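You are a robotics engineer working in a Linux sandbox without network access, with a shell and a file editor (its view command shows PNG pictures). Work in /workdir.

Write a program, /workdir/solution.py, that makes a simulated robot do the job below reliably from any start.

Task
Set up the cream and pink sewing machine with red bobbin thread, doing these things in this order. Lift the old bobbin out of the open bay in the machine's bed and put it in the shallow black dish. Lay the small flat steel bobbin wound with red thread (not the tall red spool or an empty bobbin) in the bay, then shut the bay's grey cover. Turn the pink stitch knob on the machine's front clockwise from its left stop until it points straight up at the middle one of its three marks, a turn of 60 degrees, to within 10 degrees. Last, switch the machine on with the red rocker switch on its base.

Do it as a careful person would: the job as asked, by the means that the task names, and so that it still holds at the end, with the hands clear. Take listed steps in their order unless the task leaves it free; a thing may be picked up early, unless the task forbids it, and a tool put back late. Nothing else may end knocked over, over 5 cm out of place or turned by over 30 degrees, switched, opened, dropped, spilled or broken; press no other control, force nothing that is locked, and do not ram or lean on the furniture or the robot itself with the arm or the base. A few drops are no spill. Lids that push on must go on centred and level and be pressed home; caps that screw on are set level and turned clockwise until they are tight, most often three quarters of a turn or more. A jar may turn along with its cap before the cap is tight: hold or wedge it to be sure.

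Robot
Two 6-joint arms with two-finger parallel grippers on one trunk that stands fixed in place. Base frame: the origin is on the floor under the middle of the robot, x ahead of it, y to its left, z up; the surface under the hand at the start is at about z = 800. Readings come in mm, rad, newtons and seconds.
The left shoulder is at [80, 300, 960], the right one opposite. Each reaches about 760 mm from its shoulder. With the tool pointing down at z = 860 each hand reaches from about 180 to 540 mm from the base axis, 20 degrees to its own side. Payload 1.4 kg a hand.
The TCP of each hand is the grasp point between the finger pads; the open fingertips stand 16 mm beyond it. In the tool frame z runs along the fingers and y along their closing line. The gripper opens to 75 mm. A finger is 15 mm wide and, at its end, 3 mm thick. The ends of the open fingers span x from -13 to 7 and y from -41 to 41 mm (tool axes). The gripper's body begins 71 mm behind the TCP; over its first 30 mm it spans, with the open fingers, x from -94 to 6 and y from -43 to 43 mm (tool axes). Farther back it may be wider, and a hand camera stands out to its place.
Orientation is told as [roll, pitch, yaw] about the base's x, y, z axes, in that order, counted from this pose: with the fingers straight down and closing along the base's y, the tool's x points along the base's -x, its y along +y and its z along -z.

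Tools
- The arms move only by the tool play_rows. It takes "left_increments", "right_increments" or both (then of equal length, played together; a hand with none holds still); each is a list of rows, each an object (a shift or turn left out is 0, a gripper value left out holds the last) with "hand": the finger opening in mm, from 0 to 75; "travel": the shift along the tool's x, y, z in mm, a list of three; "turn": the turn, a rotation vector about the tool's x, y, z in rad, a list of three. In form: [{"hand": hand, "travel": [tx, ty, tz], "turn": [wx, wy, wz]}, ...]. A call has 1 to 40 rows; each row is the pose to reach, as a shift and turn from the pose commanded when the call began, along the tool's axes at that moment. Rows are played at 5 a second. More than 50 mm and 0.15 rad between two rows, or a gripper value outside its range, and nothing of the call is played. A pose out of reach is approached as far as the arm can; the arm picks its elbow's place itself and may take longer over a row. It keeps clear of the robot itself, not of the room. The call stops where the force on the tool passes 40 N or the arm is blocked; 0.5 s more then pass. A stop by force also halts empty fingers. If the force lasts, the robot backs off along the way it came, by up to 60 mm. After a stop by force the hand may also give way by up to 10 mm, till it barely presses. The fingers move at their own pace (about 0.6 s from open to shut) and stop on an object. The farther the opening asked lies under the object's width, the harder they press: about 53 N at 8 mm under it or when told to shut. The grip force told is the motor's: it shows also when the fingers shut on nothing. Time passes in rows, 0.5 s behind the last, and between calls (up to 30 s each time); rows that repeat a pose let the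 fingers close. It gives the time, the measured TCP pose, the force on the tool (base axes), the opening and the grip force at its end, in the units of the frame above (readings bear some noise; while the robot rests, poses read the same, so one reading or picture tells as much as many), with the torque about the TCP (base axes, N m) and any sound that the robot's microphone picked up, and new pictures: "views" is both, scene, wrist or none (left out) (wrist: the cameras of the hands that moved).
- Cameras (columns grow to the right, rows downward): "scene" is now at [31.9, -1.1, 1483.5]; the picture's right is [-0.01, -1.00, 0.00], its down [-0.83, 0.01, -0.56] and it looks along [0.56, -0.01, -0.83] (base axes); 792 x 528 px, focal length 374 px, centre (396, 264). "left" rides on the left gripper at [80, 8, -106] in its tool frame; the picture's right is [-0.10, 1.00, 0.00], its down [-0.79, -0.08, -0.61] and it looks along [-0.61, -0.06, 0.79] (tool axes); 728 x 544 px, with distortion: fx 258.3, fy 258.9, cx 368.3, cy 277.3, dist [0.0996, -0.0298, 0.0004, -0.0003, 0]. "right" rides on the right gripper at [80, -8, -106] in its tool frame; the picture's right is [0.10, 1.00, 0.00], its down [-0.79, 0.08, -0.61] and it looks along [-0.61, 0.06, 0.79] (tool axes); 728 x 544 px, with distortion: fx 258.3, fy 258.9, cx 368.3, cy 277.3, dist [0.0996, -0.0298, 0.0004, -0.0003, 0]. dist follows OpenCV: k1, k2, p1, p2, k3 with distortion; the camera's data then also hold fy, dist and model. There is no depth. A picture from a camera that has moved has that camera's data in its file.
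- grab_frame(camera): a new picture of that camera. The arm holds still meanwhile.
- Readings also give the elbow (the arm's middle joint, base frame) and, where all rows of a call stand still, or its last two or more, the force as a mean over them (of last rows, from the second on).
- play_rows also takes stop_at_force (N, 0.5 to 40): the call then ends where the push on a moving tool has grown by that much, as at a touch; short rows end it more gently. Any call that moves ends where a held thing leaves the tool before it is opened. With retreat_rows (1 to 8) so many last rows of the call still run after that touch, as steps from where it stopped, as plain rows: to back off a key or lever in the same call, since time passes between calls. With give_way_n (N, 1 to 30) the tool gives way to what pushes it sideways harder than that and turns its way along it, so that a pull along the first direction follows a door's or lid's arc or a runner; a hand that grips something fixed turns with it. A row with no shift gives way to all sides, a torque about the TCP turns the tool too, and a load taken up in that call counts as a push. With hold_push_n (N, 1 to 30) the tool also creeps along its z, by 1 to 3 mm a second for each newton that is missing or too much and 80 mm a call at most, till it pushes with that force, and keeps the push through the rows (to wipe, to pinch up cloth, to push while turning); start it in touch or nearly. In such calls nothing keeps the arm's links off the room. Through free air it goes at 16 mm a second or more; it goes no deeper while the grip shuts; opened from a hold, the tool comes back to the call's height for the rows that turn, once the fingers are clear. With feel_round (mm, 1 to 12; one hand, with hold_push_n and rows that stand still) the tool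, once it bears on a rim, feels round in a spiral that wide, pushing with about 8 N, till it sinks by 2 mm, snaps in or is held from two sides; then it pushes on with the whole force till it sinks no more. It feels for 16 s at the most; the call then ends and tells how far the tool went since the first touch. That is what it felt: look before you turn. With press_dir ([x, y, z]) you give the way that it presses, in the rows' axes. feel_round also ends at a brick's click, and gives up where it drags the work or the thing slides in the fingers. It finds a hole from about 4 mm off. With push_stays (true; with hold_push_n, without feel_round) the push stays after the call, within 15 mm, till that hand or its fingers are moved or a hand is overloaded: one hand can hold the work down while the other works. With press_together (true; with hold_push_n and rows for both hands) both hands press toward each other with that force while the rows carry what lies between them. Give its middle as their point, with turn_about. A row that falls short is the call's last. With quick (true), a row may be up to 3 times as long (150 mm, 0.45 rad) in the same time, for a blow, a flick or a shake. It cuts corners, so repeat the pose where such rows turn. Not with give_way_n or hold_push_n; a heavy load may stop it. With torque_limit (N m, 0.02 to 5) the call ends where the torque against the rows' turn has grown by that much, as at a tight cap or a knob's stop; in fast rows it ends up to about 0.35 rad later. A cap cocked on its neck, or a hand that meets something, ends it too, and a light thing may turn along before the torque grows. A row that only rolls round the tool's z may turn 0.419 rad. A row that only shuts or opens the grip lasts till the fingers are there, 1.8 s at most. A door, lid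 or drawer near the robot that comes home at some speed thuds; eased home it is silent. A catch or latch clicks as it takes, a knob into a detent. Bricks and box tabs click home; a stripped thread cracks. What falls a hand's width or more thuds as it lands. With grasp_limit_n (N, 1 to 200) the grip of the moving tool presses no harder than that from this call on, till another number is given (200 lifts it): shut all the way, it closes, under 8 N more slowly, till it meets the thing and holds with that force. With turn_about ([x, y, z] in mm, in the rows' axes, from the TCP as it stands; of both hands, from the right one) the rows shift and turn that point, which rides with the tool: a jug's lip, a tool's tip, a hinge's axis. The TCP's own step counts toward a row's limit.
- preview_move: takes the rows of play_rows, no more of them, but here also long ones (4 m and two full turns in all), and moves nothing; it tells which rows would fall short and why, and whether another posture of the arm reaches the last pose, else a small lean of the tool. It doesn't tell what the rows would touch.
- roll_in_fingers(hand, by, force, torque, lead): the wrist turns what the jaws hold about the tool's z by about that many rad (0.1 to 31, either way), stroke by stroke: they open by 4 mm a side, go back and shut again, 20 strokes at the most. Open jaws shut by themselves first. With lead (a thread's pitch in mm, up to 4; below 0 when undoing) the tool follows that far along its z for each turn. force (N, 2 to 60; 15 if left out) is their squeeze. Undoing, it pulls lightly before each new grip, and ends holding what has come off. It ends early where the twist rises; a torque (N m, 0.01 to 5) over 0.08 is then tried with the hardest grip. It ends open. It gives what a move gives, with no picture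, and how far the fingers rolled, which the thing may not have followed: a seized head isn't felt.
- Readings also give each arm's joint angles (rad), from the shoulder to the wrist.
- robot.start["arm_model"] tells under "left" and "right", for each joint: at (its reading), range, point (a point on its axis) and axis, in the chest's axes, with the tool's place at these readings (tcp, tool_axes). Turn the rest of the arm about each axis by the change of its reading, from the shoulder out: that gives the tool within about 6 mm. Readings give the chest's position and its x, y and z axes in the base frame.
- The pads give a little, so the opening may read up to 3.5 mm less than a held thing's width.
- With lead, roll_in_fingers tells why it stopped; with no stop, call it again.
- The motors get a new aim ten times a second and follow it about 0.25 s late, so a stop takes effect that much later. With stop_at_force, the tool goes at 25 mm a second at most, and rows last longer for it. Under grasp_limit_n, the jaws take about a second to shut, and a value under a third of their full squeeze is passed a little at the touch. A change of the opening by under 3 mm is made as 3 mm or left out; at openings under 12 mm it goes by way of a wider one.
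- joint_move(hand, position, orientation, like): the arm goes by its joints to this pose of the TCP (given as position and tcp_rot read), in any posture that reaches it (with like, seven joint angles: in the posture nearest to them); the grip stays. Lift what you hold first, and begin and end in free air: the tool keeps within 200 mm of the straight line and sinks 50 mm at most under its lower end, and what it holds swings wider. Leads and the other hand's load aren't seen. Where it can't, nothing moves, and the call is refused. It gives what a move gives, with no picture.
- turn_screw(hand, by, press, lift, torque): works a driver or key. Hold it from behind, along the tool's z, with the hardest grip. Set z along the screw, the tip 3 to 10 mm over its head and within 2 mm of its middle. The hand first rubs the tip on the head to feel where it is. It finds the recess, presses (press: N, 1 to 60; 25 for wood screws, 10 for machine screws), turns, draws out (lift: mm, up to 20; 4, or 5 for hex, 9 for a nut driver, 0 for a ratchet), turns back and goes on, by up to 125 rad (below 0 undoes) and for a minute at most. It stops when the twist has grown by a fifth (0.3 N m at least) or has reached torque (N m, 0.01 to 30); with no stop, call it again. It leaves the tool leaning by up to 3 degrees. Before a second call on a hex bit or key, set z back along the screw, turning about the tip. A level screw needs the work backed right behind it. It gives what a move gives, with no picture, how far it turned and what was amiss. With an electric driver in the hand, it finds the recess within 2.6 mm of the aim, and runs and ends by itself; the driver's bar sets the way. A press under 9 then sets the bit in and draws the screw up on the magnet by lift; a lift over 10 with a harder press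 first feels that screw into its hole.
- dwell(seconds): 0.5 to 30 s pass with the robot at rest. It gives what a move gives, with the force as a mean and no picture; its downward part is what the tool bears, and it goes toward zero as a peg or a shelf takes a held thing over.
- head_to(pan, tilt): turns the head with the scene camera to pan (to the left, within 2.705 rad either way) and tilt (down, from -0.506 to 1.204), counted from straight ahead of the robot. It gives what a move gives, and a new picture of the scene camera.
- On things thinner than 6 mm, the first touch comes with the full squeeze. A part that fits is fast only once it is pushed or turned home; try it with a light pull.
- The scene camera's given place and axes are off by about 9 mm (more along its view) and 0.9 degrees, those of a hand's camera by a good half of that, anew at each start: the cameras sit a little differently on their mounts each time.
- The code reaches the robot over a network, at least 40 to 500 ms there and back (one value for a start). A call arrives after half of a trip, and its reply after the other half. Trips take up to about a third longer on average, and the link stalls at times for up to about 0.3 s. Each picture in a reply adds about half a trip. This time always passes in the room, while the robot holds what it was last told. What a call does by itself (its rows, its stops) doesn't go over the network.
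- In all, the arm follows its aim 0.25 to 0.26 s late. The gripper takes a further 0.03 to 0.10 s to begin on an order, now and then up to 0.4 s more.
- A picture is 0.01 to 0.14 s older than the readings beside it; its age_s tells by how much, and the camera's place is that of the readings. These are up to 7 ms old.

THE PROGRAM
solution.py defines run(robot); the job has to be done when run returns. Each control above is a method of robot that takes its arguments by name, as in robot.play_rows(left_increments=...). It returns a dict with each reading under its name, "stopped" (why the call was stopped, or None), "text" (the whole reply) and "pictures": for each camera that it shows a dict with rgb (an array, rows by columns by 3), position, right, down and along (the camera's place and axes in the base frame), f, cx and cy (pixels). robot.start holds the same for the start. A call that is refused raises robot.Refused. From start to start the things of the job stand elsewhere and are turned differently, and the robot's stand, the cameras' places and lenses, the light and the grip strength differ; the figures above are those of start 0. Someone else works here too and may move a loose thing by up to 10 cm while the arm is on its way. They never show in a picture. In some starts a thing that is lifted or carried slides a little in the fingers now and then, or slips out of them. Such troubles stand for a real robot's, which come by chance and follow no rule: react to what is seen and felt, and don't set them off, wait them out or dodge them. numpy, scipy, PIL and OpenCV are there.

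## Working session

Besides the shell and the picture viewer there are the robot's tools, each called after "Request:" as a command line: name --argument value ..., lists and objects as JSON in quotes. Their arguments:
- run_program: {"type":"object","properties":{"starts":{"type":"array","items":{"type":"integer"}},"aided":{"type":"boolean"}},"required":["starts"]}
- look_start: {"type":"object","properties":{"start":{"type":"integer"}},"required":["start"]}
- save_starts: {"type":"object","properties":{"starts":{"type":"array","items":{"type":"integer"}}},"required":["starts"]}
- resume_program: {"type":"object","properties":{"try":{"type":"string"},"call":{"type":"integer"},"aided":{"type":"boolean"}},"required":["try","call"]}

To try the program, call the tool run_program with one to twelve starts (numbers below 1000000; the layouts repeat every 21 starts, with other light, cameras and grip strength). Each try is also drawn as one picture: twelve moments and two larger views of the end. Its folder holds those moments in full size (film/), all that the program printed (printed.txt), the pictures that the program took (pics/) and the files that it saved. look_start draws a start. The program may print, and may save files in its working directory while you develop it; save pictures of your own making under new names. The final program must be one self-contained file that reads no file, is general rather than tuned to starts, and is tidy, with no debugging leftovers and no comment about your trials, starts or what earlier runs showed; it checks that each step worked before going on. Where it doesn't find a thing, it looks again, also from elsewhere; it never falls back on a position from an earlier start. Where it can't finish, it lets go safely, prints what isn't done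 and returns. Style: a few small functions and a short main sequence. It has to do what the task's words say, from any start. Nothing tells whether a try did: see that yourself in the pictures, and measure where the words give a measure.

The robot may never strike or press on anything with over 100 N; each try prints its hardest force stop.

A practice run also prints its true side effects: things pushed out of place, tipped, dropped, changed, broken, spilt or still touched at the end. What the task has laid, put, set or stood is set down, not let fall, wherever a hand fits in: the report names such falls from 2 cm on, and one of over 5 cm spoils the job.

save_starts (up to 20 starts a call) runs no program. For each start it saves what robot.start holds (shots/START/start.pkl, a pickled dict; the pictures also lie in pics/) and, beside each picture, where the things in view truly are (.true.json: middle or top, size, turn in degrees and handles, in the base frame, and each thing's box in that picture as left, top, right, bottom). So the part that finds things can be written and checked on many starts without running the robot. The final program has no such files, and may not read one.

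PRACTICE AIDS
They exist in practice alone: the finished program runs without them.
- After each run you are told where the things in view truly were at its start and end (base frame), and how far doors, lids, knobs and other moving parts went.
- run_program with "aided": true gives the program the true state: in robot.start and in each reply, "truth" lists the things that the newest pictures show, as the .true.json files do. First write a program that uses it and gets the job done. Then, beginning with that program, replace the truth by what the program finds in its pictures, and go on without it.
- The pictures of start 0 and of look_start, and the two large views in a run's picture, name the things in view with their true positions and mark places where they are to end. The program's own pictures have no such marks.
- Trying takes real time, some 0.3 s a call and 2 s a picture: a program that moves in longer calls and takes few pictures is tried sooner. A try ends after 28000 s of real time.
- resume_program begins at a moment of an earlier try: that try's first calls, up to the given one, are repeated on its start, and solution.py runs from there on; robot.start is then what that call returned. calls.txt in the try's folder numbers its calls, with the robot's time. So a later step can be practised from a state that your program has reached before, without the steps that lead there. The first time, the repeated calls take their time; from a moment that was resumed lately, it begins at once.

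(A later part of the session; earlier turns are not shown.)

Request:
run_program --starts '[22,24,26,27,28,30]' --aided true

```text
start 22: the program ran to its end; ended at 294 s after 171 calls; force stops 0; side effects: none; picture: runs/012_start22/film.png
truly, at the start (base frame, mm): fitted bobbin middle [590.0, 90.0, 849.0], turned 90.0 degrees; coin dish top [390.0, -80.0, 804.0], turned 90.0 degrees; red bobbin middle [451.0, 51.0, 806.0], turned 179.0 degrees; bobbin bay top [590.0, 90.0, 843.0], turned -90.0 degrees; bobbin cover middle [619.0, 90.0, 896.0], turned to 100.0 degrees (shut 0.0, open 100.0); stitch dial middle [613.0, -60.0, 990.0], turned to 0.0 degrees (shut 0.0, open 120.0); sewing machine power switch middle [562.0, -90.0, 829.0], turned to -12.0 degrees (shut -12.0, open 12.0); worn knee panel middle [402.0, 253.0, 801.0], its own corners [[461.0, 171.0, 801.0], [481.0, 308.0, 801.0], [346.0, 332.0, 801.0], [326.0, 196.0, 801.0]], 100% lying open; denim pocket middle [411.0, 432.0, 801.0], its own corners [[485.0, 374.0, 801.0], [468.0, 501.0, 801.0], [340.0, 489.0, 801.0], [358.0, 362.0, 801.0]], 100% lying open; pin cushion middle [391.0, -451.0, 819.0]; empty bobbin middle [565.0, -310.0, 806.0], turned -90.0 degrees; empty bobbin middle [565.0, -350.0, 806.0], turned -90.0 degrees; red thread spool middle [555.0, -190.0, 827.0], turned -90.0 degrees; sewing bench upper left drawer middle [465.0, -355.0, 689.0], slid to 0.0 (shut 0.0, open 328.0); sewing bench upper far left drawer middle [465.0, 235.0, 689.0], slid to 0.0 (shut 0.0, open 328.0); coin dish middle [390.0, -80.0, 807.0], turned 90.0 degrees
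truly, at the end (base frame, mm): fitted bobbin middle [386.0, -78.0, 810.0], turned 90.0 degrees; coin dish top [390.0, -80.0, 804.0], turned 90.0 degrees; bobbin bay top [590.0, 90.0, 843.0], turned -90.0 degrees; bobbin cover middle [578.0, 90.0, 863.0], turned to -0.0 degrees (shut 0.0, open 100.0); stitch dial middle [613.0, -60.0, 990.0], turned to 59.1 degrees (shut 0.0, open 120.0); sewing machine power switch middle [562.0, -90.0, 831.0], turned to 12.0 degrees (shut -12.0, open 12.0); worn knee panel middle [402.0, 253.0, 801.0], its own corners [[461.0, 171.0, 801.0], [481.0, 308.0, 801.0], [346.0, 332.0, 801.0], [326.0, 196.0, 801.0]], 100% lying open; denim pocket middle [411.0, 432.0, 801.0], its own corners [[485.0, 374.0, 801.0], [468.0, 501.0, 801.0], [340.0, 489.0, 801.0], [358.0, 362.0, 801.0]], 100% lying open; red thread spool middle [555.0, -190.0, 827.0], turned -90.0 degrees; coin dish middle [390.0, -80.0, 807.0], turned 90.0 degrees; empty bobbin middle [565.0, -310.0, 806.0], turned -90.0 degrees; presser foot lever middle [622.0, 242.0, 999.0], turned to 0.8 degrees (shut 0.0, open 50.0); pin cushion middle [391.0, -451.0, 819.0]; empty bobbin middle [565.0, -350.0, 806.0], turned -90.0 degrees; sewing machine sew key middle [627.0, 192.0, 990.0], slid to -0.0 (shut 0.0, open 3.0); sewing bench upper far left drawer middle [465.0, 235.0, 689.0], slid to 0.0 (shut 0.0, open 328.0)
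truly, parts that move: bobbin cover turns from 0 (shut) to 100 (open) degrees: 100 at the start, -0 to 100 on the way, -0 at the end; stitch dial turns from 0 (shut) to 120 (open) degrees: 0 at the start, 0 to 59.2 on the way, 59.1 at the end; sewing machine power switch turns from -12 (shut) to 12 (open) degrees: -12 at the start, -12 to 12 on the way, 12 at the end; sewing bench upper left drawer slides from 0 (shut) to 328 (open) mm: 0 at the start, 0 to 0 on the way, 0 at the end; sewing bench upper far left drawer slides from 0 (shut) to 328 (open) mm: 0 at the start, 0 to 0 on the way, 0 at the end; presser foot lever turns from 0 (shut) to 50 (open) degrees: 0.2 at the start, 0.2 to 0.8 on the way, 0.8 at the end; sewing machine sew key slides from 0 (shut) to 3 (open) mm: -0 at the start, -0 to -0 on the way, -0 at the end; sewing machine needle bar slides from 0 (shut) to 12 (open) mm: -0 at the start, -0 to -0 on the way, -0 at the end

start 24: the program ran to its end; ended at 249 s after 169 calls; force stops 0; side effects: none; picture: runs/012_start24/film.png
truly, at the start (base frame, mm): fitted bobbin middle [540.0, 40.0, 849.0], turned 90.0 degrees; coin dish top [340.0, -130.0, 804.0], turned 90.0 degrees; red bobbin middle [475.0, 88.0, 806.0], turned -13.0 degrees; bobbin bay top [540.0, 40.0, 843.0], turned -90.0 degrees; bobbin cover middle [569.0, 40.0, 896.0], turned to 100.0 degrees (shut 0.0, open 100.0); stitch dial middle [563.0, -110.0, 990.0], turned to 0.0 degrees (shut 0.0, open 120.0); sewing machine power switch middle [512.0, -140.0, 829.0], turned to -12.0 degrees (shut -12.0, open 12.0); denim pocket middle [361.0, 382.0, 801.0], its own corners [[435.0, 324.0, 801.0], [418.0, 451.0, 801.0], [290.0, 439.0, 801.0], [308.0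, 312.0, 801.0]], 100% lying open; red thread spool middle [505.0, -240.0, 827.0], turned -90.0 degrees; worn knee panel middle [352.0, 203.0, 801.0], its own corners [[411.0, 121.0, 801.0], [431.0, 258.0, 801.0], [296.0, 282.0, 801.0], [276.0, 146.0, 801.0]], 100% lying open; empty bobbin middle [515.0, -360.0, 806.0], turned -90.0 degrees; coin dish middle [340.0, -130.0, 807.0], turned 90.0 degrees; pin cushion middle [341.0, -501.0, 819.0]; sewing bench upper left drawer middle [415.0, -405.0, 689.0], slid to 0.0 (shut 0.0, open 328.0); sewing bench upper far left drawer middle [415.0, 185.0, 689.0], slid to 0.0 (shut 0.0, open 328.0); presser foot lever middle [572.0, 192.0, 1000.0], turned to 0.2 degrees (shut 0.0, open 50.0)
truly, at the end (base frame, mm): fitted bobbin middle [336.0, -130.0, 810.0], turned 89.0 degrees; coin dish top [340.0, -130.0, 804.0], turned 90.0 degrees; bobbin bay top [540.0, 40.0, 843.0], turned -90.0 degrees; bobbin cover middle [528.0, 40.0, 863.0], turned to -0.0 degrees (shut 0.0, open 100.0); stitch dial middle [563.0, -110.0, 990.0], turned to 59.3 degrees (shut 0.0, open 120.0); sewing machine power switch middle [512.0, -140.0, 831.0], turned to 12.0 degrees (shut -12.0, open 12.0); worn knee panel middle [352.0, 203.0, 801.0], its own corners [[411.0, 121.0, 801.0], [431.0, 258.0, 801.0], [296.0, 282.0, 801.0], [276.0, 146.0, 801.0]], 100% lying open; denim pocket middle [361.0, 382.0, 801.0], its own corners [[435.0, 324.0, 801.0], [418.0, 451.0, 801.0], [290.0, 439.0, 801.0], [308.0, 312.0, 801.0]], 100% lying open; red thread spool middle [505.0, -240.0, 827.0], turned -90.0 degrees; coin dish middle [340.0, -130.0, 807.0], turned 90.0 degrees; empty bobbin middle [515.0, -360.0, 806.0], turned -90.0 degrees; presser foot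 lever middle [572.0, 192.0, 999.0], turned to 0.7 degrees (shut 0.0, open 50.0); pin cushion middle [341.0, -501.0, 819.0]; empty bobbin middle [515.0, -400.0, 806.0], turned -90.0 degrees; sewing machine sew key middle [577.0, 142.0, 990.0], slid to -0.0 (shut 0.0, open 3.0); sewing bench upper far left drawer middle [415.0, 185.0, 689.0], slid to 0.0 (shut 0.0, open 328.0)
truly, parts that move: bobbin cover turns from 0 (shut) to 100 (open) degrees: 100 at the start, -0 to 100 on the way, -0 at the end; stitch dial turns from 0 (shut) to 120 (open) degrees: 0 at the start, 0 to 59.3 on the way, 59.3 at the end; sewing machine power switch turns from -12 (shut) to 12 (open) degrees: -12 at the start, -12 to 12 on the way, 12 at the end; sewing bench upper left drawer slides from 0 (shut) to 328 (open) mm: 0 at the start, 0 to 0 on the way, 0 at the end; sewing bench upper far left drawer slides from 0 (shut) to 328 (open) mm: 0 at the start, 0 to 0 on the way, 0 at the end; presser foot lever turns from 0 (shut) to 50 (open) degrees: 0.2 at the start, 0.2 to 0.7 on the way, 0.7 at the end; sewing machine sew key slides from 0 (shut) to 3 (open) mm: -0 at the start, -0 to -0 on the way, -0 at the end; sewing machine needle bar slides from 0 (shut) to 12 (open) mm: -0 at the start, -0 to -0 on the way, -0 at the end

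start 26: the program ran to its end; ended at 246 s after 170 calls; force stops 0; side effects: none; picture: runs/012_start26/film.png
truly, at the start (base frame, mm): fitted bobbin middle [540.0, 40.0, 849.0], turned 90.0 degrees; coin dish top [340.0, -130.0, 804.0], turned 90.0 degrees; red bobbin middle [412.0, 42.0, 806.0], turned 71.0 degrees; bobbin bay top [540.0, 40.0, 843.0], turned -90.0 degrees; bobbin cover middle [569.0, 40.0, 896.0], turned to 100.0 degrees (shut 0.0, open 100.0); stitch dial middle [563.0, -110.0, 990.0], turned to 0.0 degrees (shut 0.0, open 120.0); sewing machine power switch middle [512.0, -140.0, 829.0], turned to -12.0 degrees (shut -12.0, open 12.0); denim pocket middle [361.0, 382.0, 801.0], its own corners [[435.0, 324.0, 801.0], [418.0, 451.0, 801.0], [290.0, 439.0, 801.0], [308.0, 312.0, 801.0]], 100% lying open; worn knee panel middle [352.0, 203.0, 801.0], its own corners [[411.0, 121.0, 801.0], [431.0, 258.0, 801.0], [296.0, 282.0, 801.0], [276.0, 146.0, 801.0]], 100% lying open; red thread spool middle [505.0, -240.0, 827.0], turned -90.0 degrees; empty bobbin middle [515.0, -360.0, 806.0], turned -90.0 degrees; coin dish middle [340.0, -130.0, 807.0], turned 90.0 degrees; pin cushion middle [341.0, -501.0, 819.0]; sewing bench upper left drawer middle [415.0, -405.0, 689.0], slid to 0.0 (shut 0.0, open 328.0); sewing bench upper far left drawer middle [415.0, 185.0, 689.0], slid to 0.0 (shut 0.0, open 328.0); presser foot lever middle [572.0, 192.0, 1000.0], turned to 0.2 degrees (shut 0.0, open 50.0)
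truly, at the end (base frame, mm): fitted bobbin middle [340.0, -129.0, 810.0], turned 89.0 degrees; coin dish top [340.0, -130.0, 804.0], turned 90.0 degrees; bobbin bay top [540.0, 40.0, 843.0], turned -90.0 degrees; bobbin cover middle [528.0, 40.0, 863.0], turned to -0.0 degrees (shut 0.0, open 100.0); stitch dial middle [563.0, -110.0, 990.0], turned to 59.3 degrees (shut 0.0, open 120.0); sewing machine power switch middle [512.0, -140.0, 831.0], turned to 12.0 degrees (shut -12.0, open 12.0); worn knee panel middle [352.0, 203.0, 801.0], its own corners [[411.0, 121.0, 801.0], [431.0, 258.0, 801.0], [296.0, 282.0, 801.0], [276.0, 146.0, 801.0]], 100% lying open; denim pocket middle [361.0, 382.0, 801.0], its own corners [[435.0, 324.0, 801.0], [418.0, 451.0, 801.0], [290.0, 439.0, 801.0], [308.0, 312.0, 801.0]], 100% lying open; red thread spool middle [505.0, -240.0, 827.0], turned -90.0 degrees; coin dish middle [340.0, -130.0, 807.0], turned 90.0 degrees; empty bobbin middle [515.0, -360.0, 806.0], turned -90.0 degrees; presser foot lever middle [572.0, 192.0, 999.0], turned to 0.7 degrees (shut 0.0, open 50.0); pin cushion middle [341.0, -501.0, 819.0]; empty bobbin middle [515.0, -400.0, 806.0], turned -90.0 degrees; sewing machine sew key middle [577.0, 142.0, 990.0], slid to -0.0 (shut 0.0, open 3.0); sewing bench upper far left drawer middle [415.0, 185.0, 689.0], slid to 0.0 (shut 0.0, open 328.0)
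truly, parts that move: bobbin cover turns from 0 (shut) to 100 (open) degrees: 100 at the start, -0 to 100 on the way, -0 at the end; stitch dial turns from 0 (shut) to 120 (open) degrees: 0 at the start, 0 to 59.3 on the way, 59.3 at the end; sewing machine power switch turns from -12 (shut) to 12 (open) degrees: -12 at the start, -12 to 12 on the way, 12 at the end; sewing bench upper left drawer slides from 0 (shut) to 328 (open) mm: 0 at the start, 0 to 0 on the way, 0 at the end; sewing bench upper far left drawer slides from 0 (shut) to 328 (open) mm: 0 at the start, 0 to 0 on the way, 0 at the end; presser foot lever turns from 0 (shut) to 50 (open) degrees: 0.2 at the start, 0.2 to 0.7 on the way, 0.7 at the end; sewing machine sew key slides from 0 (shut) to 3 (open) mm: -0 at the start, -0 to -0 on the way, -0 at the end; sewing machine needle bar slides from 0 (shut) to 12 (open) mm: -0 at the start, -0 to -0 on the way, -0 at the end

start 27: the program ran to its end; ended at 345 s after 212 calls; force stops 0; side effects: none; picture: runs/012_start27/film.png
truly, at the start (base frame, mm): fitted bobbin middle [540.0, 40.0, 849.0], turned 90.0 degrees; coin dish top [340.0, -130.0, 804.0], turned 90.0 degrees; red bobbin middle [362.0, -10.0, 806.0], turned 159.0 degrees; bobbin bay top [540.0, 40.0, 843.0], turned -90.0 degrees; bobbin cover middle [569.0, 40.0, 896.0], turned to 100.0 degrees (shut 0.0, open 100.0); stitch dial middle [563.0, -110.0, 990.0], turned to 0.0 degrees (shut 0.0, open 120.0); sewing machine power switch middle [512.0, -140.0, 829.0], turned to -12.0 degrees (shut -12.0, open 12.0); denim pocket middle [361.0, 382.0, 801.0], its own corners [[435.0, 324.0, 801.0], [418.0, 451.0, 801.0], [290.0, 439.0, 801.0],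 [308.0, 312.0, 801.0]], 100% lying open; worn knee panel middle [352.0, 203.0, 801.0], its own corners [[411.0, 121.0, 801.0], [431.0, 258.0, 801.0], [296.0, 282.0, 801.0], [276.0, 146.0, 801.0]], 100% lying open; red thread spool middle [505.0, -240.0, 827.0], turned -90.0 degrees; empty bobbin middle [515.0, -360.0, 806.0], turned -90.0 degrees; coin dish middle [340.0, -130.0, 807.0], turned 90.0 degrees; pin cushion middle [341.0, -501.0, 819.0]; sewing bench upper left drawer middle [415.0, -405.0, 689.0], slid to 0.0 (shut 0.0, open 328.0); sewing bench upper far left drawer middle [415.0, 185.0, 689.0], slid to 0.0 (shut 0.0, open 328.0); presser foot lever middle [572.0, 192.0, 1000.0], turned to 0.2 degrees (shut 0.0, open 50.0)
truly, at the end (base frame, mm): fitted bobbin middle [340.0, -130.0, 810.0], turned 89.0 degrees; coin dish top [340.0, -130.0, 804.0], turned 90.0 degrees; bobbin bay top [540.0, 40.0, 843.0], turned -90.0 degrees; bobbin cover middle [528.0, 40.0, 863.0], turned to -0.0 degrees (shut 0.0, open 100.0); stitch dial middle [563.0, -110.0, 990.0], turned to 58.8 degrees (shut 0.0, open 120.0); sewing machine power switch middle [512.0, -140.0, 831.0], turned to 12.0 degrees (shut -12.0, open 12.0); worn knee panel middle [352.0, 203.0, 801.0], its own corners [[411.0, 121.0, 801.0], [431.0, 258.0, 801.0], [296.0, 282.0, 801.0], [276.0, 146.0, 801.0]], 100% lying open; denim pocket middle [361.0, 382.0, 801.0], its own corners [[435.0, 324.0, 801.0], [418.0, 451.0, 801.0], [290.0, 439.0, 801.0], [308.0, 312.0, 801.0]], 100% lying open; red thread spool middle [505.0, -240.0, 827.0], turned -90.0 degrees; coin dish middle [340.0, -130.0, 807.0], turned 90.0 degrees; empty bobbin middle [515.0, -360.0, 806.0], turned -90.0 degrees; presser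 foot lever middle [572.0, 192.0, 999.0], turned to 0.9 degrees (shut 0.0, open 50.0); pin cushion middle [341.0, -501.0, 819.0]; empty bobbin middle [515.0, -400.0, 806.0], turned -90.0 degrees; sewing machine sew key middle [577.0, 142.0, 990.0], slid to -0.0 (shut 0.0, open 3.0); sewing bench upper far left drawer middle [415.0, 185.0, 689.0], slid to 0.0 (shut 0.0, open 328.0)
truly, parts that move: bobbin cover turns from 0 (shut) to 100 (open) degrees: 100 at the start, -0 to 100 on the way, -0 at the end; stitch dial turns from 0 (shut) to 120 (open) degrees: 0 at the start, 0 to 58.8 on the way, 58.8 at the end; sewing machine power switch turns from -12 (shut) to 12 (open) degrees: -12 at the start, -12 to 12 on the way, 12 at the end; sewing bench upper left drawer slides from 0 (shut) to 328 (open) mm: 0 at the start, 0 to 0 on the way, 0 at the end; sewing bench upper far left drawer slides from 0 (shut) to 328 (open) mm: 0 at the start, 0 to 0 on the way, 0 at the end; presser foot lever turns from 0 (shut) to 50 (open) degrees: 0.2 at the start, 0.2 to 0.9 on the way, 0.9 at the end; sewing machine sew key slides from 0 (shut) to 3 (open) mm: -0 at the start, -0 to -0 on the way, -0 at the end; sewing machine needle bar slides from 0 (shut) to 12 (open) mm: -0 at the start, -0 to -0 on the way, -0 at the end
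Trying again: the machine's display stays dark
Trying again: the machine's display stays dark

start 28: the program ran to its end; ended at 234 s after 177 calls; force stops 0; side effects: none; picture: runs/012_start28/film.png
truly, at the start (base frame, mm): fitted bobbin middle [540.0, -10.0, 849.0], turned 90.0 degrees; coin dish top [340.0, -180.0, 804.0], turned 90.0 degrees; red bobbin middle [405.0, 51.0, 806.0], turned 48.0 degrees; bobbin bay top [540.0, -10.0, 843.0], turned -90.0 degrees; bobbin cover middle [569.0, -10.0, 896.0], turned to 100.0 degrees (shut 0.0, open 100.0); stitch dial middle [563.0, -160.0, 990.0], turned to 0.0 degrees (shut 0.0, open 120.0); sewing machine power switch middle [512.0, -190.0, 829.0], turned to -12.0 degrees (shut -12.0, open 12.0); denim pocket middle [361.0, 332.0, 801.0], its own corners [[435.0, 274.0, 801.0], [418.0, 401.0, 801.0], [290.0, 389.0, 801.0], [308.0, 262.0, 801.0]], 100% lying open; red thread spool middle [505.0, -290.0, 827.0], turned -90.0 degrees; coin dish middle [340.0, -180.0, 807.0], turned 90.0 degrees; worn knee panel middle [352.0, 153.0, 801.0], its own corners [[411.0, 71.0, 801.0], [431.0, 208.0, 801.0], [296.0, 232.0, 801.0], [276.0, 96.0, 801.0]], 100% lying open; empty bobbin middle [515.0, -450.0, 806.0], turned -90.0 degrees; skirt hem panel middle [621.0, 331.0, 800.0], its own corners [[744.0, 275.0, 801.0], [738.0, 394.0, 801.0], [502.0, 383.0, 801.0], [507.0, 264.0, 801.0]], 100% lying open; sewing bench upper left drawer middle [415.0, -455.0, 689.0], slid to 0.0 (shut 0.0, open 328.0); sewing bench upper far left drawer middle [415.0, 135.0, 689.0], slid to 0.0 (shut 0.0, open 328.0); presser foot lever middle [572.0, 142.0, 1000.0], turned to 0.2 degrees (shut 0.0, open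 50.0)
truly, at the end (base frame, mm): fitted bobbin middle [342.0, -182.0, 810.0], turned 70.0 degrees; coin dish top [340.0, -180.0, 804.0], turned 90.0 degrees; bobbin bay top [540.0, -10.0, 843.0], turned -90.0 degrees; bobbin cover middle [528.0, -10.0, 863.0], turned to -0.0 degrees (shut 0.0, open 100.0); stitch dial middle [563.0, -160.0, 990.0], turned to 59.5 degrees (shut 0.0, open 120.0); sewing machine power switch middle [512.0, -190.0, 831.0], turned to 12.0 degrees (shut -12.0, open 12.0); worn knee panel middle [357.0, 144.0, 801.0], its own corners [[413.0, 62.0, 801.0], [438.0, 195.0, 801.0], [304.0, 225.0, 801.0], [280.0, 90.0, 801.0]], 100% lying open; denim pocket middle [361.0, 332.0, 801.0], its own corners [[435.0, 274.0, 801.0], [418.0, 401.0, 801.0], [290.0, 389.0, 801.0], [308.0, 262.0, 801.0]], 100% lying open; red thread spool middle [505.0, -290.0, 827.0], turned -90.0 degrees; coin dish middle [340.0, -180.0, 807.0], turned 90.0 degrees; empty bobbin middle [515.0, -410.0, 806.0], turned -90.0 degrees; pin cushion middle [341.0, -551.0, 819.0]; presser foot lever middle [572.0, 142.0, 999.0], turned to 0.7 degrees (shut 0.0, open 50.0); empty bobbin middle [515.0, -450.0, 806.0], turned -90.0 degrees; sewing machine sew key middle [577.0, 92.0, 990.0], slid to -0.0 (shut 0.0, open 3.0); sewing bench upper left drawer middle [415.0, -455.0, 689.0], slid to 0.0 (shut 0.0, open 328.0)
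truly, parts that move: bobbin cover turns from 0 (shut) to 100 (open) degrees: 100 at the start, -0 to 100 on the way, -0 at the end; stitch dial turns from 0 (shut) to 120 (open) degrees: 0 at the start, 0 to 59.5 on the way, 59.5 at the end; sewing machine power switch turns from -12 (shut) to 12 (open) degrees: -12 at the start, -12 to 12 on the way, 12 at the end; sewing bench upper left drawer slides from 0 (shut) to 328 (open) mm: 0 at the start, 0 to 0 on the way, 0 at the end; sewing bench upper far left drawer slides from 0 (shut) to 328 (open) mm: 0 at the start, 0 to 0 on the way, 0 at the end; presser foot lever turns from 0 (shut) to 50 (open) degrees: 0.2 at the start, 0.2 to 0.7 on the way, 0.7 at the end; sewing machine sew key slides from 0 (shut) to 3 (open) mm: -0 at the start, -0 to -0 on the way, -0 at the end; sewing machine needle bar slides from 0 (shut) to 12 (open) mm: -0 at the start, -0 to -0 on the way, -0 at the end

start 30: the program ran to its end; ended at 310 s after 171 calls; force stops 0; side effects: none; picture: runs/012_start30/film.png
truly, at the start (base frame, mm): fitted bobbin middle [540.0, 40.0, 849.0], turned 90.0 degrees; coin dish top [340.0, -130.0, 804.0], turned 90.0 degrees; red bobbin middle [416.0, 10.0, 806.0], turned -99.0 degrees; bobbin bay top [540.0, 40.0, 843.0], turned -90.0 degrees; bobbin cover middle [569.0, 40.0, 896.0], turned to 100.0 degrees (shut 0.0, open 100.0); stitch dial middle [563.0, -110.0, 990.0], turned to 0.0 degrees (shut 0.0, open 120.0); sewing machine power switch middle [512.0, -140.0, 829.0], turned to -12.0 degrees (shut -12.0, open 12.0); denim pocket middle [361.0, 382.0, 801.0], its own corners [[435.0, 324.0, 801.0], [418.0, 451.0, 801.0], [290.0, 439.0, 801.0], [308.0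, 312.0, 801.0]], 100% lying open; red thread spool middle [505.0, -240.0, 827.0], turned -90.0 degrees; worn knee panel middle [352.0, 203.0, 801.0], its own corners [[411.0, 121.0, 801.0], [431.0, 258.0, 801.0], [296.0, 282.0, 801.0], [276.0, 146.0, 801.0]], 100% lying open; empty bobbin middle [515.0, -360.0, 806.0], turned -90.0 degrees; coin dish middle [340.0, -130.0, 807.0], turned 90.0 degrees; pin cushion middle [341.0, -501.0, 819.0]; sewing bench upper left drawer middle [415.0, -405.0, 689.0], slid to 0.0 (shut 0.0, open 328.0); sewing bench upper far left drawer middle [415.0, 185.0, 689.0], slid to 0.0 (shut 0.0, open 328.0); presser foot lever middle [572.0, 192.0, 1000.0], turned to 0.2 degrees (shut 0.0, open 50.0)
truly, at the end (base frame, mm): fitted bobbin middle [340.0, -132.0, 810.0], turned 89.0 degrees; coin dish top [340.0, -130.0, 804.0], turned 90.0 degrees; bobbin bay top [540.0, 40.0, 843.0], turned -90.0 degrees; bobbin cover middle [528.0, 40.0, 863.0], turned to -0.0 degrees (shut 0.0, open 100.0); stitch dial middle [563.0, -110.0, 990.0], turned to 59.8 degrees (shut 0.0, open 120.0); sewing machine power switch middle [512.0, -140.0, 831.0], turned to 12.0 degrees (shut -12.0, open 12.0); worn knee panel middle [352.0, 203.0, 801.0], its own corners [[411.0, 121.0, 801.0], [431.0, 258.0, 801.0], [296.0, 282.0, 801.0], [276.0, 146.0, 801.0]], 100% lying open; denim pocket middle [361.0, 382.0, 801.0], its own corners [[435.0, 324.0, 801.0], [418.0, 451.0, 801.0], [290.0, 439.0, 801.0], [308.0, 312.0, 801.0]], 100% lying open; red thread spool middle [505.0, -240.0, 827.0], turned -90.0 degrees; coin dish middle [340.0, -130.0, 807.0], turned 90.0 degrees; empty bobbin middle [515.0, -360.0, 806.0], turned -90.0 degrees; presser foot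 lever middle [572.0, 192.0, 999.0], turned to 0.7 degrees (shut 0.0, open 50.0); pin cushion middle [341.0, -501.0, 819.0]; empty bobbin middle [515.0, -400.0, 806.0], turned -90.0 degrees; sewing machine sew key middle [577.0, 142.0, 990.0], slid to -0.0 (shut 0.0, open 3.0); sewing bench upper far left drawer middle [415.0, 185.0, 689.0], slid to 0.0 (shut 0.0, open 328.0)
truly, parts that move: bobbin cover turns from 0 (shut) to 100 (open) degrees: 100 at the start, -0 to 100 on the way, -0 at the end; stitch dial turns from 0 (shut) to 120 (open) degrees: 0 at the start, 0 to 59.8 on the way, 59.8 at the end; sewing machine power switch turns from -12 (shut) to 12 (open) degrees: -12 at the start, -12 to 12 on the way, 12 at the end; sewing bench upper left drawer slides from 0 (shut) to 328 (open) mm: 0 at the start, 0 to 0 on the way, 0 at the end; sewing bench upper far left drawer slides from 0 (shut) to 328 (open) mm: 0 at the start, 0 to 0 on the way, 0 at the end; presser foot lever turns from 0 (shut) to 50 (open) degrees: 0.2 at the start, 0.2 to 0.7 on the way, 0.7 at the end; sewing machine sew key slides from 0 (shut) to 3 (open) mm: -0 at the start, -0 to -0 on the way, -0 at the end; sewing machine needle bar slides from 0 (shut) to 12 (open) mm: -0 at the start, -0 to -0 on the way, -0 at the end
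Trying again: the hand camera could not make out the machine
```

```bash
cd /workdir; ls; ls dev; wc -l dev/core.py dev/wrap.py; cat dev/build.sh
```

```text
dev
pics
runs
shots
solution.py
start0
a.png
b.png
ba.pkl
ba.py
build.sh
core.py
core_v1.py
core_v2.py
core_v3.py
crop.py
ds.py
e1.py
e2.py
e3.py
e4.py
find.py
hand.pkl
hand.py
handfit.py
kin.py
lag.png
ld.py
lib.py
m0.png
m1.png
mfit.py
mont.py
mviews.py
pm.py
t1.py
t10.py
t11.py
t12.py
t13.py
t14.py
t15.py
t16.py
t17.py
t18.py
t19.py
t2.py
t3.py
t4.py
t5.py
t6.py
t7.py
t8.py
t9.py
tab.py
views.py
vis.py
wrap.py
xs.pkl
  771 dev/core.py
   61 dev/wrap.py
  832 total
cd /workdir; cat dev/core.py dev/wrap.py > solution.py; python -c "import ast;ast.parse(open('solution.py').read())"; date
```

```bash
cd /workdir; sed -n 1,400p dev/core.py
```

```text
"""Fit the red bobbin to the sewing machine, set the stitch knob and switch on.

All places are in mm in the machine's frame: the origin lies on the floor under the middle
of the bobbin bay, x points into the machine's front, y to the left, z up. The arms read
their poses too roughly for this job, so before each fine move the hand camera finds the
true pose from the machine's outlines, and the move is steered by that.
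"""
from collections import namedtuple

import cv2
import numpy as np
from numpy.linalg import inv, norm
from scipy.ndimage import gaussian_filter1d
from scipy.spatial.transform import Rotation

UP = np.array([0.0, 0.0, 1.0])
BENCH = 800.0
BENCH_X, BENCH_Y = (-290, -33), (-330, 330)  # the part of it in front of the machine
DISH_FLOOR = 804.0
BAY = np.array([0.0, 0.0, 843.0])          # middle of the bay's floor
TIP = np.array([6.5, 0.0, 16.0])           # tool frame: the fingertips' corner next to the camera

# Mixes of red, green and blue that are higher inside an outline than outside it.
PINK, GREEN, CREAM = (1, -1, 0), (-1, 1, 0), (0, -.3, 1.3)
PALE, GREY, LIGHT = (.9, -.2, 0), (-1, .3, 0), (.33, .33, .33)

# The machine's parts as rounded boxes: x, y and z spans, rounding, colour, and how many
# points to follow on the left, right, top and bottom outline.
PARTS = [
    ((35, 40), (87.5, 116.9), (977, 1002.3), 1, GREEN, (4, 4, 4, 4)),           # sew key
    ((38.8, 147), (66, 140.5), (939.4, 1095.2), 21.5, PINK, (10, 0, 4, 5)),     # head
    ((30, 160), (-210.8, -90.5), (865, 1005), 21, PALE, (8, 10, 0, 0)),         # pillar
    ((30, 160), (-210.8, -125), (865, 1101), 21, PALE, (0, 0, 4, 0)),           # its top
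    ((41, 105), (-98, 78), (1010, 1091), 28, PALE, (0, 0, 6, 0)),               # arm
    ((45.4, 45.4), (-45, 25.4), (1018.6, 1044.7), 0, GREY, (3, 3, 5, 5)),       # display
    ((-32.8, -25), (-188.6, -172.2), (813.5, 841.8), 1, PINK, (4, 4, 3, 3)),    # rocker
    ((-25.3, 195), (30, 200.8), (801, 855), 9, CREAM, (5, 0, 0, 10)),           # base, left
    ((-25.3, 195), (-210.7, -30), (801, 855), 9, CREAM, (0, 5, 0, 10)),         # base, right
    ((-24, -24), (-29.7, 29.7), (799.7, 838.5), 0, CREAM, (0, 0, 8, 8)),        # block under the bay
    ((-24, -24), (-29.7, 29.7), (799.7, 838.5), 0, LIGHT, (6, 6, 0, 0)),
]
KNOB, KNOB_RADIUS = np.array([22.0, -150.3, 989.8]), 19.7                       # its disc's face
HINGE = np.array([21.0, 0.0, 862.0])                                            # of the bay's cover
ROCKER = np.array([-33.0, -180.4, 837.0])                                       # its "on" half

# Corners of a shut finger (tool frame): three on its outer edge, three on its far edge.
FINGER = np.array([[5.3, 3.5, 11.5], [6.6, 6.66, -12.4], [7.7, 18.8, -44.3],
                   [6.5, 0.64, 18.5], [-7.7, -0.22, 15.7], [-44.4, 1.54, -26.9]])

FINGER_HULL = np.array([[7, 3, 17], [-9, 0, 17], [7, 27, -50], [7, 28, -68], [-90, 28, -68], [-85, -1, -68], [7, -1, -68]])

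Outline = namedtuple("Outline", "points outward along mix")
SC = []
rng = np.random.default_rng(0)


class Trouble(Exception):
    """A try at a step has gone wrong."""


# ---------------------------------------------------------------- geometry

def unit(v):
    return v / norm(v, axis=-1, keepdims=True)


def pose(rotation=np.eye(3), position=(0, 0, 0)):
    result = np.eye(4)
    result[:3, :3], result[:3, 3] = rotation, position
    return result


def twist(x):
    """The pose of a shift x[:3] and a rotation vector x[3:]."""
    return pose(Rotation.from_rotvec(x[3:]).as_matrix(), x[:3])


def untwist(matrix):
    return np.r_[matrix[:3, 3], Rotation.from_matrix(matrix[:3, :3]).as_rotvec()]


def carry(matrix, points):
    return np.asarray(points, float) @ matrix[:3, :3].T + matrix[:3, 3]


def tool_axes(roll_pitch_yaw):
    return Rotation.from_euler("xyz", roll_pitch_yaw).as_matrix() @ np.diag([-1.0, 1.0, -1.0])


def aim(point, lean, yaw=0.0, roll=0.0, at=TIP):
    """The tool pose with the tool point `at` on `point`; lean 0 is down, 90 ahead (degrees)."""
    axes = tool_axes(np.radians([0, -lean, yaw])) @ Rotation.from_euler("z", roll, degrees=True).as_matrix()
    return pose(axes, np.asarray(point, float) - axes @ at)


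def shifted(matrix, x=0.0, y=0.0, z=0.0):
    return pose(position=(x, y, z)) @ matrix


def grid(*axes):
    return np.stack(np.meshgrid(*axes, indexing="ij"), -1).reshape(-1, len(axes))


def camera_pose(picture):
    axes = np.array([picture["right"], picture["down"], picture["along"]]).T
    return pose(Rotation.from_matrix(axes).as_matrix(), picture["position"])


# ---------------------------------------------------------------- seeing

class View:
    """A picture, its camera's pose, and the pixels that the hand leaves free."""

    def __init__(self, picture, camera):
        self.picture, self.camera = picture, camera
        self.rgb = picture["rgb"].astype(np.float32)
        self.free = np.zeros(self.rgb.shape[:2], np.uint8)
        self.free[4:-4, 4:-4] = 1
        shades = np.log(cv2.GaussianBlur(self.rgb, None, 0.6) + 25)
        self.slopes = [cv2.Sobel(shades, -1, *axis, scale=1 / 8) for axis in ((1, 0), (0, 1))]

    def project(self, points):
        p = self.picture
        c = carry(inv(self.camera), points)
        xy = c[..., :2] / np.maximum(c[..., 2:], 1e-3)
        k1, k2 = p.get("dist", (0, 0))[:2]
        r2 = np.minimum((xy ** 2).sum(-1, keepdims=True), 3.2)
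        return xy * (1 + k1 * r2 + k2 * r2 ** 2) * [p["f"], p.get("fy", p["f"])] + [p["cx"], p["cy"]]

    def sample(self, pixels, image=None):
        image = self.rgb if image is None else image
        block = np.resize(np.clip(pixels, -9, 9999).astype(np.float32), (pixels.size // 256 + 1, 128, 2))
        return np.resize(cv2.remap(image, block, None, cv2.INTER_LINEAR), pixels.shape[:-1] + image.shape[2:])

    def sees(self, points):
        return self.sample(self.project(points), self.free) > 0

    def hide(self, corners):
        """Mark the convex body with these corners as blocking the view."""
        hull = cv2.convexHull(self.project(corners).astype(np.int32))
        cv2.fillConvexPoly(self.free, hull, 0)
        cv2.polylines(self.free, [hull], True, 0, 7)

    def edginess(self, points, along):
        """How clearly the picture has an edge of any colour through these points, running this way."""
        pixels = self.project(points)
        way = unit(self.project(points + along) - pixels + 1e-9)[..., None]
        gx, gy = (self.sample(pixels, slope) for slope in self.slopes)
        across = ((gx * way[..., 1, :] - gy * way[..., 0, :]) ** 2).sum(-1)
        lengthwise = ((gx * way[..., 0, :] + gy * way[..., 1, :]) ** 2).sum(-1)
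        return (across - lengthwise) / (across + lengthwise + 0.06 ** 2) * self.sample(pixels, self.free)

    def find_edges(self, outline, reach):
        """For each outline point: the nearest edge's pixel, the way across it, and if there is one."""
        pixels = self.project(outline.points)
        along = unit(self.project(outline.points + outline.along) - pixels + 1e-9)
        across = along[:, ::-1] * [-1, 1]
        across *= np.sign(((self.project(outline.points + outline.outward) - pixels) * across).sum(1))[:, None]
        steps = np.arange(-reach - 2, reach + 2.1, 0.5)
        lines = pixels[:, None] + steps[:, None] * across[:, None]
        colours = sum(self.sample(lines + side * along[:, None]) for side in (-1.5, 0, 1.5)) / 3
        fall = -2 * gaussian_filter1d((colours * outline.mix[:, None]).sum(2), 1.6, axis=1, order=1)
        fall /= colours.mean((1, 2))[:, None] + 10
        best = (fall * np.exp(-0.35 * (steps / reach) ** 2))[:, 4:-4].argmax(1) + 4
        n = np.arange(len(best))
        for _ in range(2):
            best += np.sign(fall[n, best + 1] - fall[n, best - 1]).astype(int) * (
                np.maximum(fall[n, best + 1], fall[n, best - 1]) > fall[n, best])
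        before, peak, after = fall[n, best - 1], fall[n, best], fall[n, best + 1]
        found = (peak >= np.maximum(before, after)) & (peak > 0.015) & self.sees(outline.points)
        shift = steps[best] + found * 0.25 * (before - after) / np.minimum(before - 2 * peak + after, -1e-9)
        return pixels + shift[:, None] * across, across, found


def fit_camera(view, outline_from, before, after, spread, wide=20, tries=1):
    """Find x so that a camera at before @ twist(x) @ after sees the outline where the picture
    has it; x is expected within `spread`. Returns x and the share of the outline that fits."""
    def misses(x, edges, across, found):
        view.camera = before @ twist(x * spread) @ after
        return ((view.project(outline.points) - edges) * across).sum(1) * found

    best = (np.zeros(6), 0.0)
    for attempt in range(tries):
        x = rng.normal(size=6) * (attempt > 0)
        for reach in [r for r in (20, 14, 10, 7, 5, 4, 3, 2, 2) if r <= wide]:
            view.camera = before @ twist(x * spread) @ after
            outline = outline_from(view.camera[:3, 3])
            edges = view.find_edges(outline, reach)
            miss = misses(x, *edges)
            slope = np.stack([(misses(x + d, *edges) - miss) * 100 for d in np.eye(6) / 100], 1)
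            step, scale = np.zeros(6), max(reach / 4, 0.5)
            for slack in (4, 2, 1, 1):
                weight = (scale * (1 + ((miss + slope @ step) / (scale * slack)) ** 2)) ** -2
                step = -np.linalg.solve(slope.T * weight @ slope + np.eye(6), slope.T * weight @ miss + x)
            x = x + step
        share = ((abs(misses(x, *edges)) < 1) & edges[2]).sum() / max(view.sees(outline.points).sum(), 45)
        best = max(best, (x, share), key=lambda result: result[1])
        if share > 0.8:
            break
    view.camera = before @ twist(best[0] * spread) @ after
    return best[0] * spread, best[1]


def machine_profile():
    """Rows of y, z, outward y and z, front x, back x, rounding and colour mix."""
    rows = []
    for xs, ys, zs, rounding, mix, counts in PARTS:
        for (axis, sign), count in zip([(0, 1), (0, -1), (1, 1), (1, -1)], counts):
            low, high = (zs, ys)[axis]
            for t in np.linspace(low + rounding + 4, high - rounding - 4, count):
                place, outward = [t, t], [0, 0]
                place[axis], outward[axis] = (ys, zs)[axis][sign > 0], sign
                rows.append([*place, *outward, *xs, rounding, *mix])
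    for angle in np.radians(np.arange(0, 360, 20)):
        outward = np.array([np.cos(angle), np.sin(angle)])
        rows.append([*(KNOB[1:] + KNOB_RADIUS * outward), *outward, KNOB[0], 30, 1, *PINK])
    return np.array(rows, float)


def machine_outline(eye, profile=machine_profile()):
    """The machine's outline as seen from `eye`."""
    outward = np.c_[np.zeros(len(profile)), profile[:, 2:4]]
    along = np.cross(outward, [1, 0, 0])
    front, back, rounding = profile[:, 4:7].T
    side_shows = ((eye[1:] - profile[:, :2]) * profile[:, 2:4]).sum(1) > 0
    core = np.c_[np.where(side_shows, back - rounding, front + rounding), profile[:, :2]]
    core -= rounding[:, None] * outward
    grazing = unit(np.cross(along, core - eye))
    grazing *= np.sign((grazing * outward).sum(1))[:, None]
    return Outline(core + rounding[:, None] * grazing, grazing, along, profile[:, 7:])


def finger_outline(gap):
    """The open fingers' outline in the tool frame."""
    rows = []
    for side in (1, -1):
        corners = (FINGER + [0, gap / 2, 0]) * [1, side, 1]
        for a, b, count, outward in [(1, 0, 8, side), (2, 1, 10, side), (4, 5, 10, -side)]:
            edge = corners[b] - corners[a]
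            rows += [[corners[a] + t * edge, [0, outward, 0], unit(edge)] for t in np.linspace(.15, .85, count)]
        rows += [[(corners[0] + corners[3]) / 2, [1, 0, 1], [0, 1, 0]]] * 2
    points, outward, along = np.array(rows, float).transpose(1, 0, 2)
    return Outline(points, outward, along, -np.tile(LIGHT, (len(rows), 1)))


def fit_machine(view):
    """Fit the machine in a head camera view, starting from the blobs that may be its pink head.
    Puts the view in the machine's frame and returns that frame, or None."""
    camera, head = view.camera, np.array([70.0, 103.0, 1040.0])
    places, colours = top_view(view, (300, 950), (-500, 700), head[2])
    red, green, blue = np.moveaxis(colours / (colours.sum(2, keepdims=True) + 10), 2, 0)
    count, labels = cv2.connectedComponents(np.uint8((red - green > 0.15) & (blue - green > 0.02)))
    best = (0.0, camera)
    for blob in sorted((labels == i for i in range(1, count)), key=np.sum)[:-4:-1]:
        for yaw in (0, 0.25, -0.25):
            if best[0] < 0.6:
                guess = twist(np.r_[places[blob].mean(0), 0, 0, yaw])
                _, share = fit_camera(view, machine_outline, pose(position=head), inv(guess) @ camera,
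                                      np.array([15, 15, 8, .015, .015, .07]), tries=8)
                best = max(best, (share, view.camera), key=lambda result: result[0])
    share, view.camera = best
    bay = camera @ inv(view.camera) @ pose(position=BAY)
    return twist(np.r_[bay[:2, 3], 0, 0, 0, untwist(bay)[5]]) if share > 0.45 else None


def top_view(view, x_span, y_span, z):
    """The picture laid on a level plane in cells of 3 mm: their places and colours."""
    xs, ys = np.arange(*x_span, 3.0), np.arange(*y_span, 3.0)
    places = grid(xs, ys, [z]).reshape(len(xs), len(ys), 3)
    return places, view.sample(view.project(places))


def find_dish(view):
    """The middle of the widest black patch on the bench, or None."""
    places, colours = top_view(view, BENCH_X, BENCH_Y, BENCH + 7)
    seen, light = view.sees(places), colours.max(2)
    black = np.uint8(seen & (light < 0.5 * np.median(light[seen])))
    black = cv2.morphologyEx(np.pad(black, 9), cv2.MORPH_CLOSE, np.ones((11, 11), np.uint8))
    depth = 3 * cv2.distanceTransform(black, cv2.DIST_L2, 5)[9:-9, 9:-9]
    if depth.max() < 30:
        return None
    return np.r_[places[depth > depth.max() - 6].mean(0)[:2], DISH_FLOOR]


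def on_bobbins(view, feet, marks):
    """Points on bobbins standing on `feet`, given by angle from the near side, radius and
    height, and the way round the bobbin at each."""
    angle, radius, height = marks.T
    to_eye = view.camera[:3, 3] - feet
    angle = np.arctan2(to_eye[:, 1], to_eye[:, 0])[:, None] + np.radians(angle)
    outward = np.dstack([np.cos(angle), np.sin(angle), 0 * angle])
    return feet[:, None] + outward * radius[:, None] + UP * height[:, None], np.cross(UP, outward)


def all_of(*parts):
    """A score that is high only where each part of an outline shows."""
    means = np.array([part.mean(-1) for part in parts])
    return (means.mean(0) + means.min(0)) / 2


def bobbin_likeness(view, feet, red):
    """How well a red or a plain bobbin on each of these feet explains the picture."""
    far, near, bottom = (view.edginess(*on_bobbins(view, feet, grid(angles, [radius], [height])))
                         for angles, radius, height in [(np.linspace(68, 292, 12), 10.5, 11.2),
                                                        (range(-45, 46, 18), 10, 10.2), (range(-70, 71, 20), 8.5, 1)])
    colours = view.sample(view.project(on_bobbins(view, feet, grid([-30, 0, 30], [8.5], [2, 3.5, 5, 7, 26]))[0]))
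    reddish = (colours @ [1, -2, 1] > 0.13 * colours.sum(2) + 2).reshape(len(feet), 3, -1).mean(1)
    band, above = reddish[:, :-1].max(1), reddish[:, -1]
    return all_of(*np.split(far, 3, 1), near, bottom) - np.maximum(abs(band - red), above) ** 2


def find_on_bench(view, red):
    """The foot of the red or the plain bobbin on the bench or in the dish, or None."""
    feet = grid(np.arange(*BENCH_X, 2), np.arange(*BENCH_Y, 2), [BENCH + 1])
    feet = feet[view.sees(feet) & (unit(view.camera[:3, 3] - feet)[:, 2] > 0.33)]
    if not len(feet):
        return None
    best = feet[bobbin_likeness(view, feet, red).argmax()]
    ray = unit(best - view.camera[:3, 3])
    across = unit(np.cross(ray, UP))
    shifts = grid(np.arange(-12, 13), *[np.arange(-2, 2.1, 0.4)] * 2)
    feet = best + shifts @ [ray, across, np.cross(across, ray)]
    likeness = bobbin_likeness(view, feet, red) - 0.002 * (feet[:, 2] - BENCH - 1) ** 2
    SC.append(likeness.max())
    return np.average(feet, 0, np.exp(40 * likeness)) if likeness.max() > (0.3 if red else 0.47) else None


def find_in_bay(view):
    """The foot of the bobbin that lies flat in the bay, or None. Its steel top mirrors the
    room and so is greener than the grey bay."""
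    feet = BAY + grid(np.arange(-11, 11.1, 0.5), np.arange(-16, 16.1, 0.5), [0])
    inside, rim, outside = (on_bobbins(view, feet, grid(np.arange(-34, 315, 22.5), [radius], [10.8]))
                            for radius in (7.5, 10.4, 13))
    green = cv2.GaussianBlur(np.float32(view.rgb @ [-1, 2, -1] / (view.rgb.sum(2) + 10)), None, 1)
    contrast = view.sample(view.project(inside[0]), green) - view.sample(view.project(outside[0]), green)
    likeness = 0.6 * all_of(*np.split(np.clip(contrast / 0.06, -1, 1), 4, 1)) + 0.4 * view.edginess(*rim).mean(1)
    SC.append(likeness.max())
    return feet[likeness.argmax()] if likeness.max() > 0.36 else None


def cover_axes(angle):
    """From the hinge to the tab, along the hinge, and out of the cover's top."""
    return Rotation.from_euler("y", angle, degrees=True).apply(np.diag([-1.0, 1.0, 1.0]))


def cover_angle(view):
    """How far the bay's cover stands open, in degrees, by the outlines of its tab and its plate."""
    edges = [(grid([60], range(-16, 17, 4), [0, 3.5]), 1), (grid([49, 53, 57], [-19.3, 19.3], [2]), 0),
             (grid([46], [-28, -25, -22, 22, 25, 28], [-1]), 1), (grid(range(15, 44, 4), [-30, 30], [-1]), 0)]

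    def likeness(angle):
        axes, hinges = cover_axes(angle), HINGE + grid([0], [-1, 0, 1], [0])[:, None]
        return all_of(*(view.edginess(hinges + points @ axes, axes[way]) for points, way in edges)).max()
    SC.append(max(map(likeness, range(-3, 106))))
    return np.clip(max(range(-3, 106), key=likeness), 0, 100)


def knob_angle(view):
    """Where the white line on the knob's ridge points, in degrees clockwise from straight up."""
    def contrast(angle):
        axes = Rotation.from_euler("x", angle, degrees=True).as_matrix()
        points = KNOB + grid([-12], [-2.4, 0, 2.4], range(7, 17)) @ axes.T
        left, middle, right = view.sample(view.project(points))[:, 1].reshape(3, -1)
        return (middle - np.maximum(left, right)).mean()
    return max(range(-70, 71), key=contrast)


def display_lit(view):
    """Whether the display shows its dark digit."""
    points = grid([45.4], range(-22, 3), range(1023, 1041))
    light = view.sample(view.project(points)).sum(1)
    SC.append(view.sees(points).mean())
    return view.sees(points).mean() > 0.8 and np.percentile(light, 10) < 0.65 * np.percentile(light, 80)


# ---------------------------------------------------------------- moving

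class Arm:
    """One arm, moved by true tool poses in the machine's frame."""

    def __init__(self, robot, side):
        self.robot, self.side = robot, side
        self.home = np.eye(4)                  # the machine's frame in the base frame
        self.error = np.eye(4)                 # the true tool pose in the frame of the read one
        self.located = self.holding = False
        self.take(robot.start)
        self.command = self.read
        self.mount = inv(self.read) @ camera_pose(robot.start["pictures"][side])

    def take(self, reply):
        self.read = pose(tool_axes(reply[self.side + "_tcp_rot"]), reply[self.side + "_position"])
        self.gap = reply[self.side + "_finger_gap"]

    @property
    def pose(self):
        return inv(self.home) @ self.read @ self.error

    @property
    def tip(self):
        return carry(self.pose, TIP)
```

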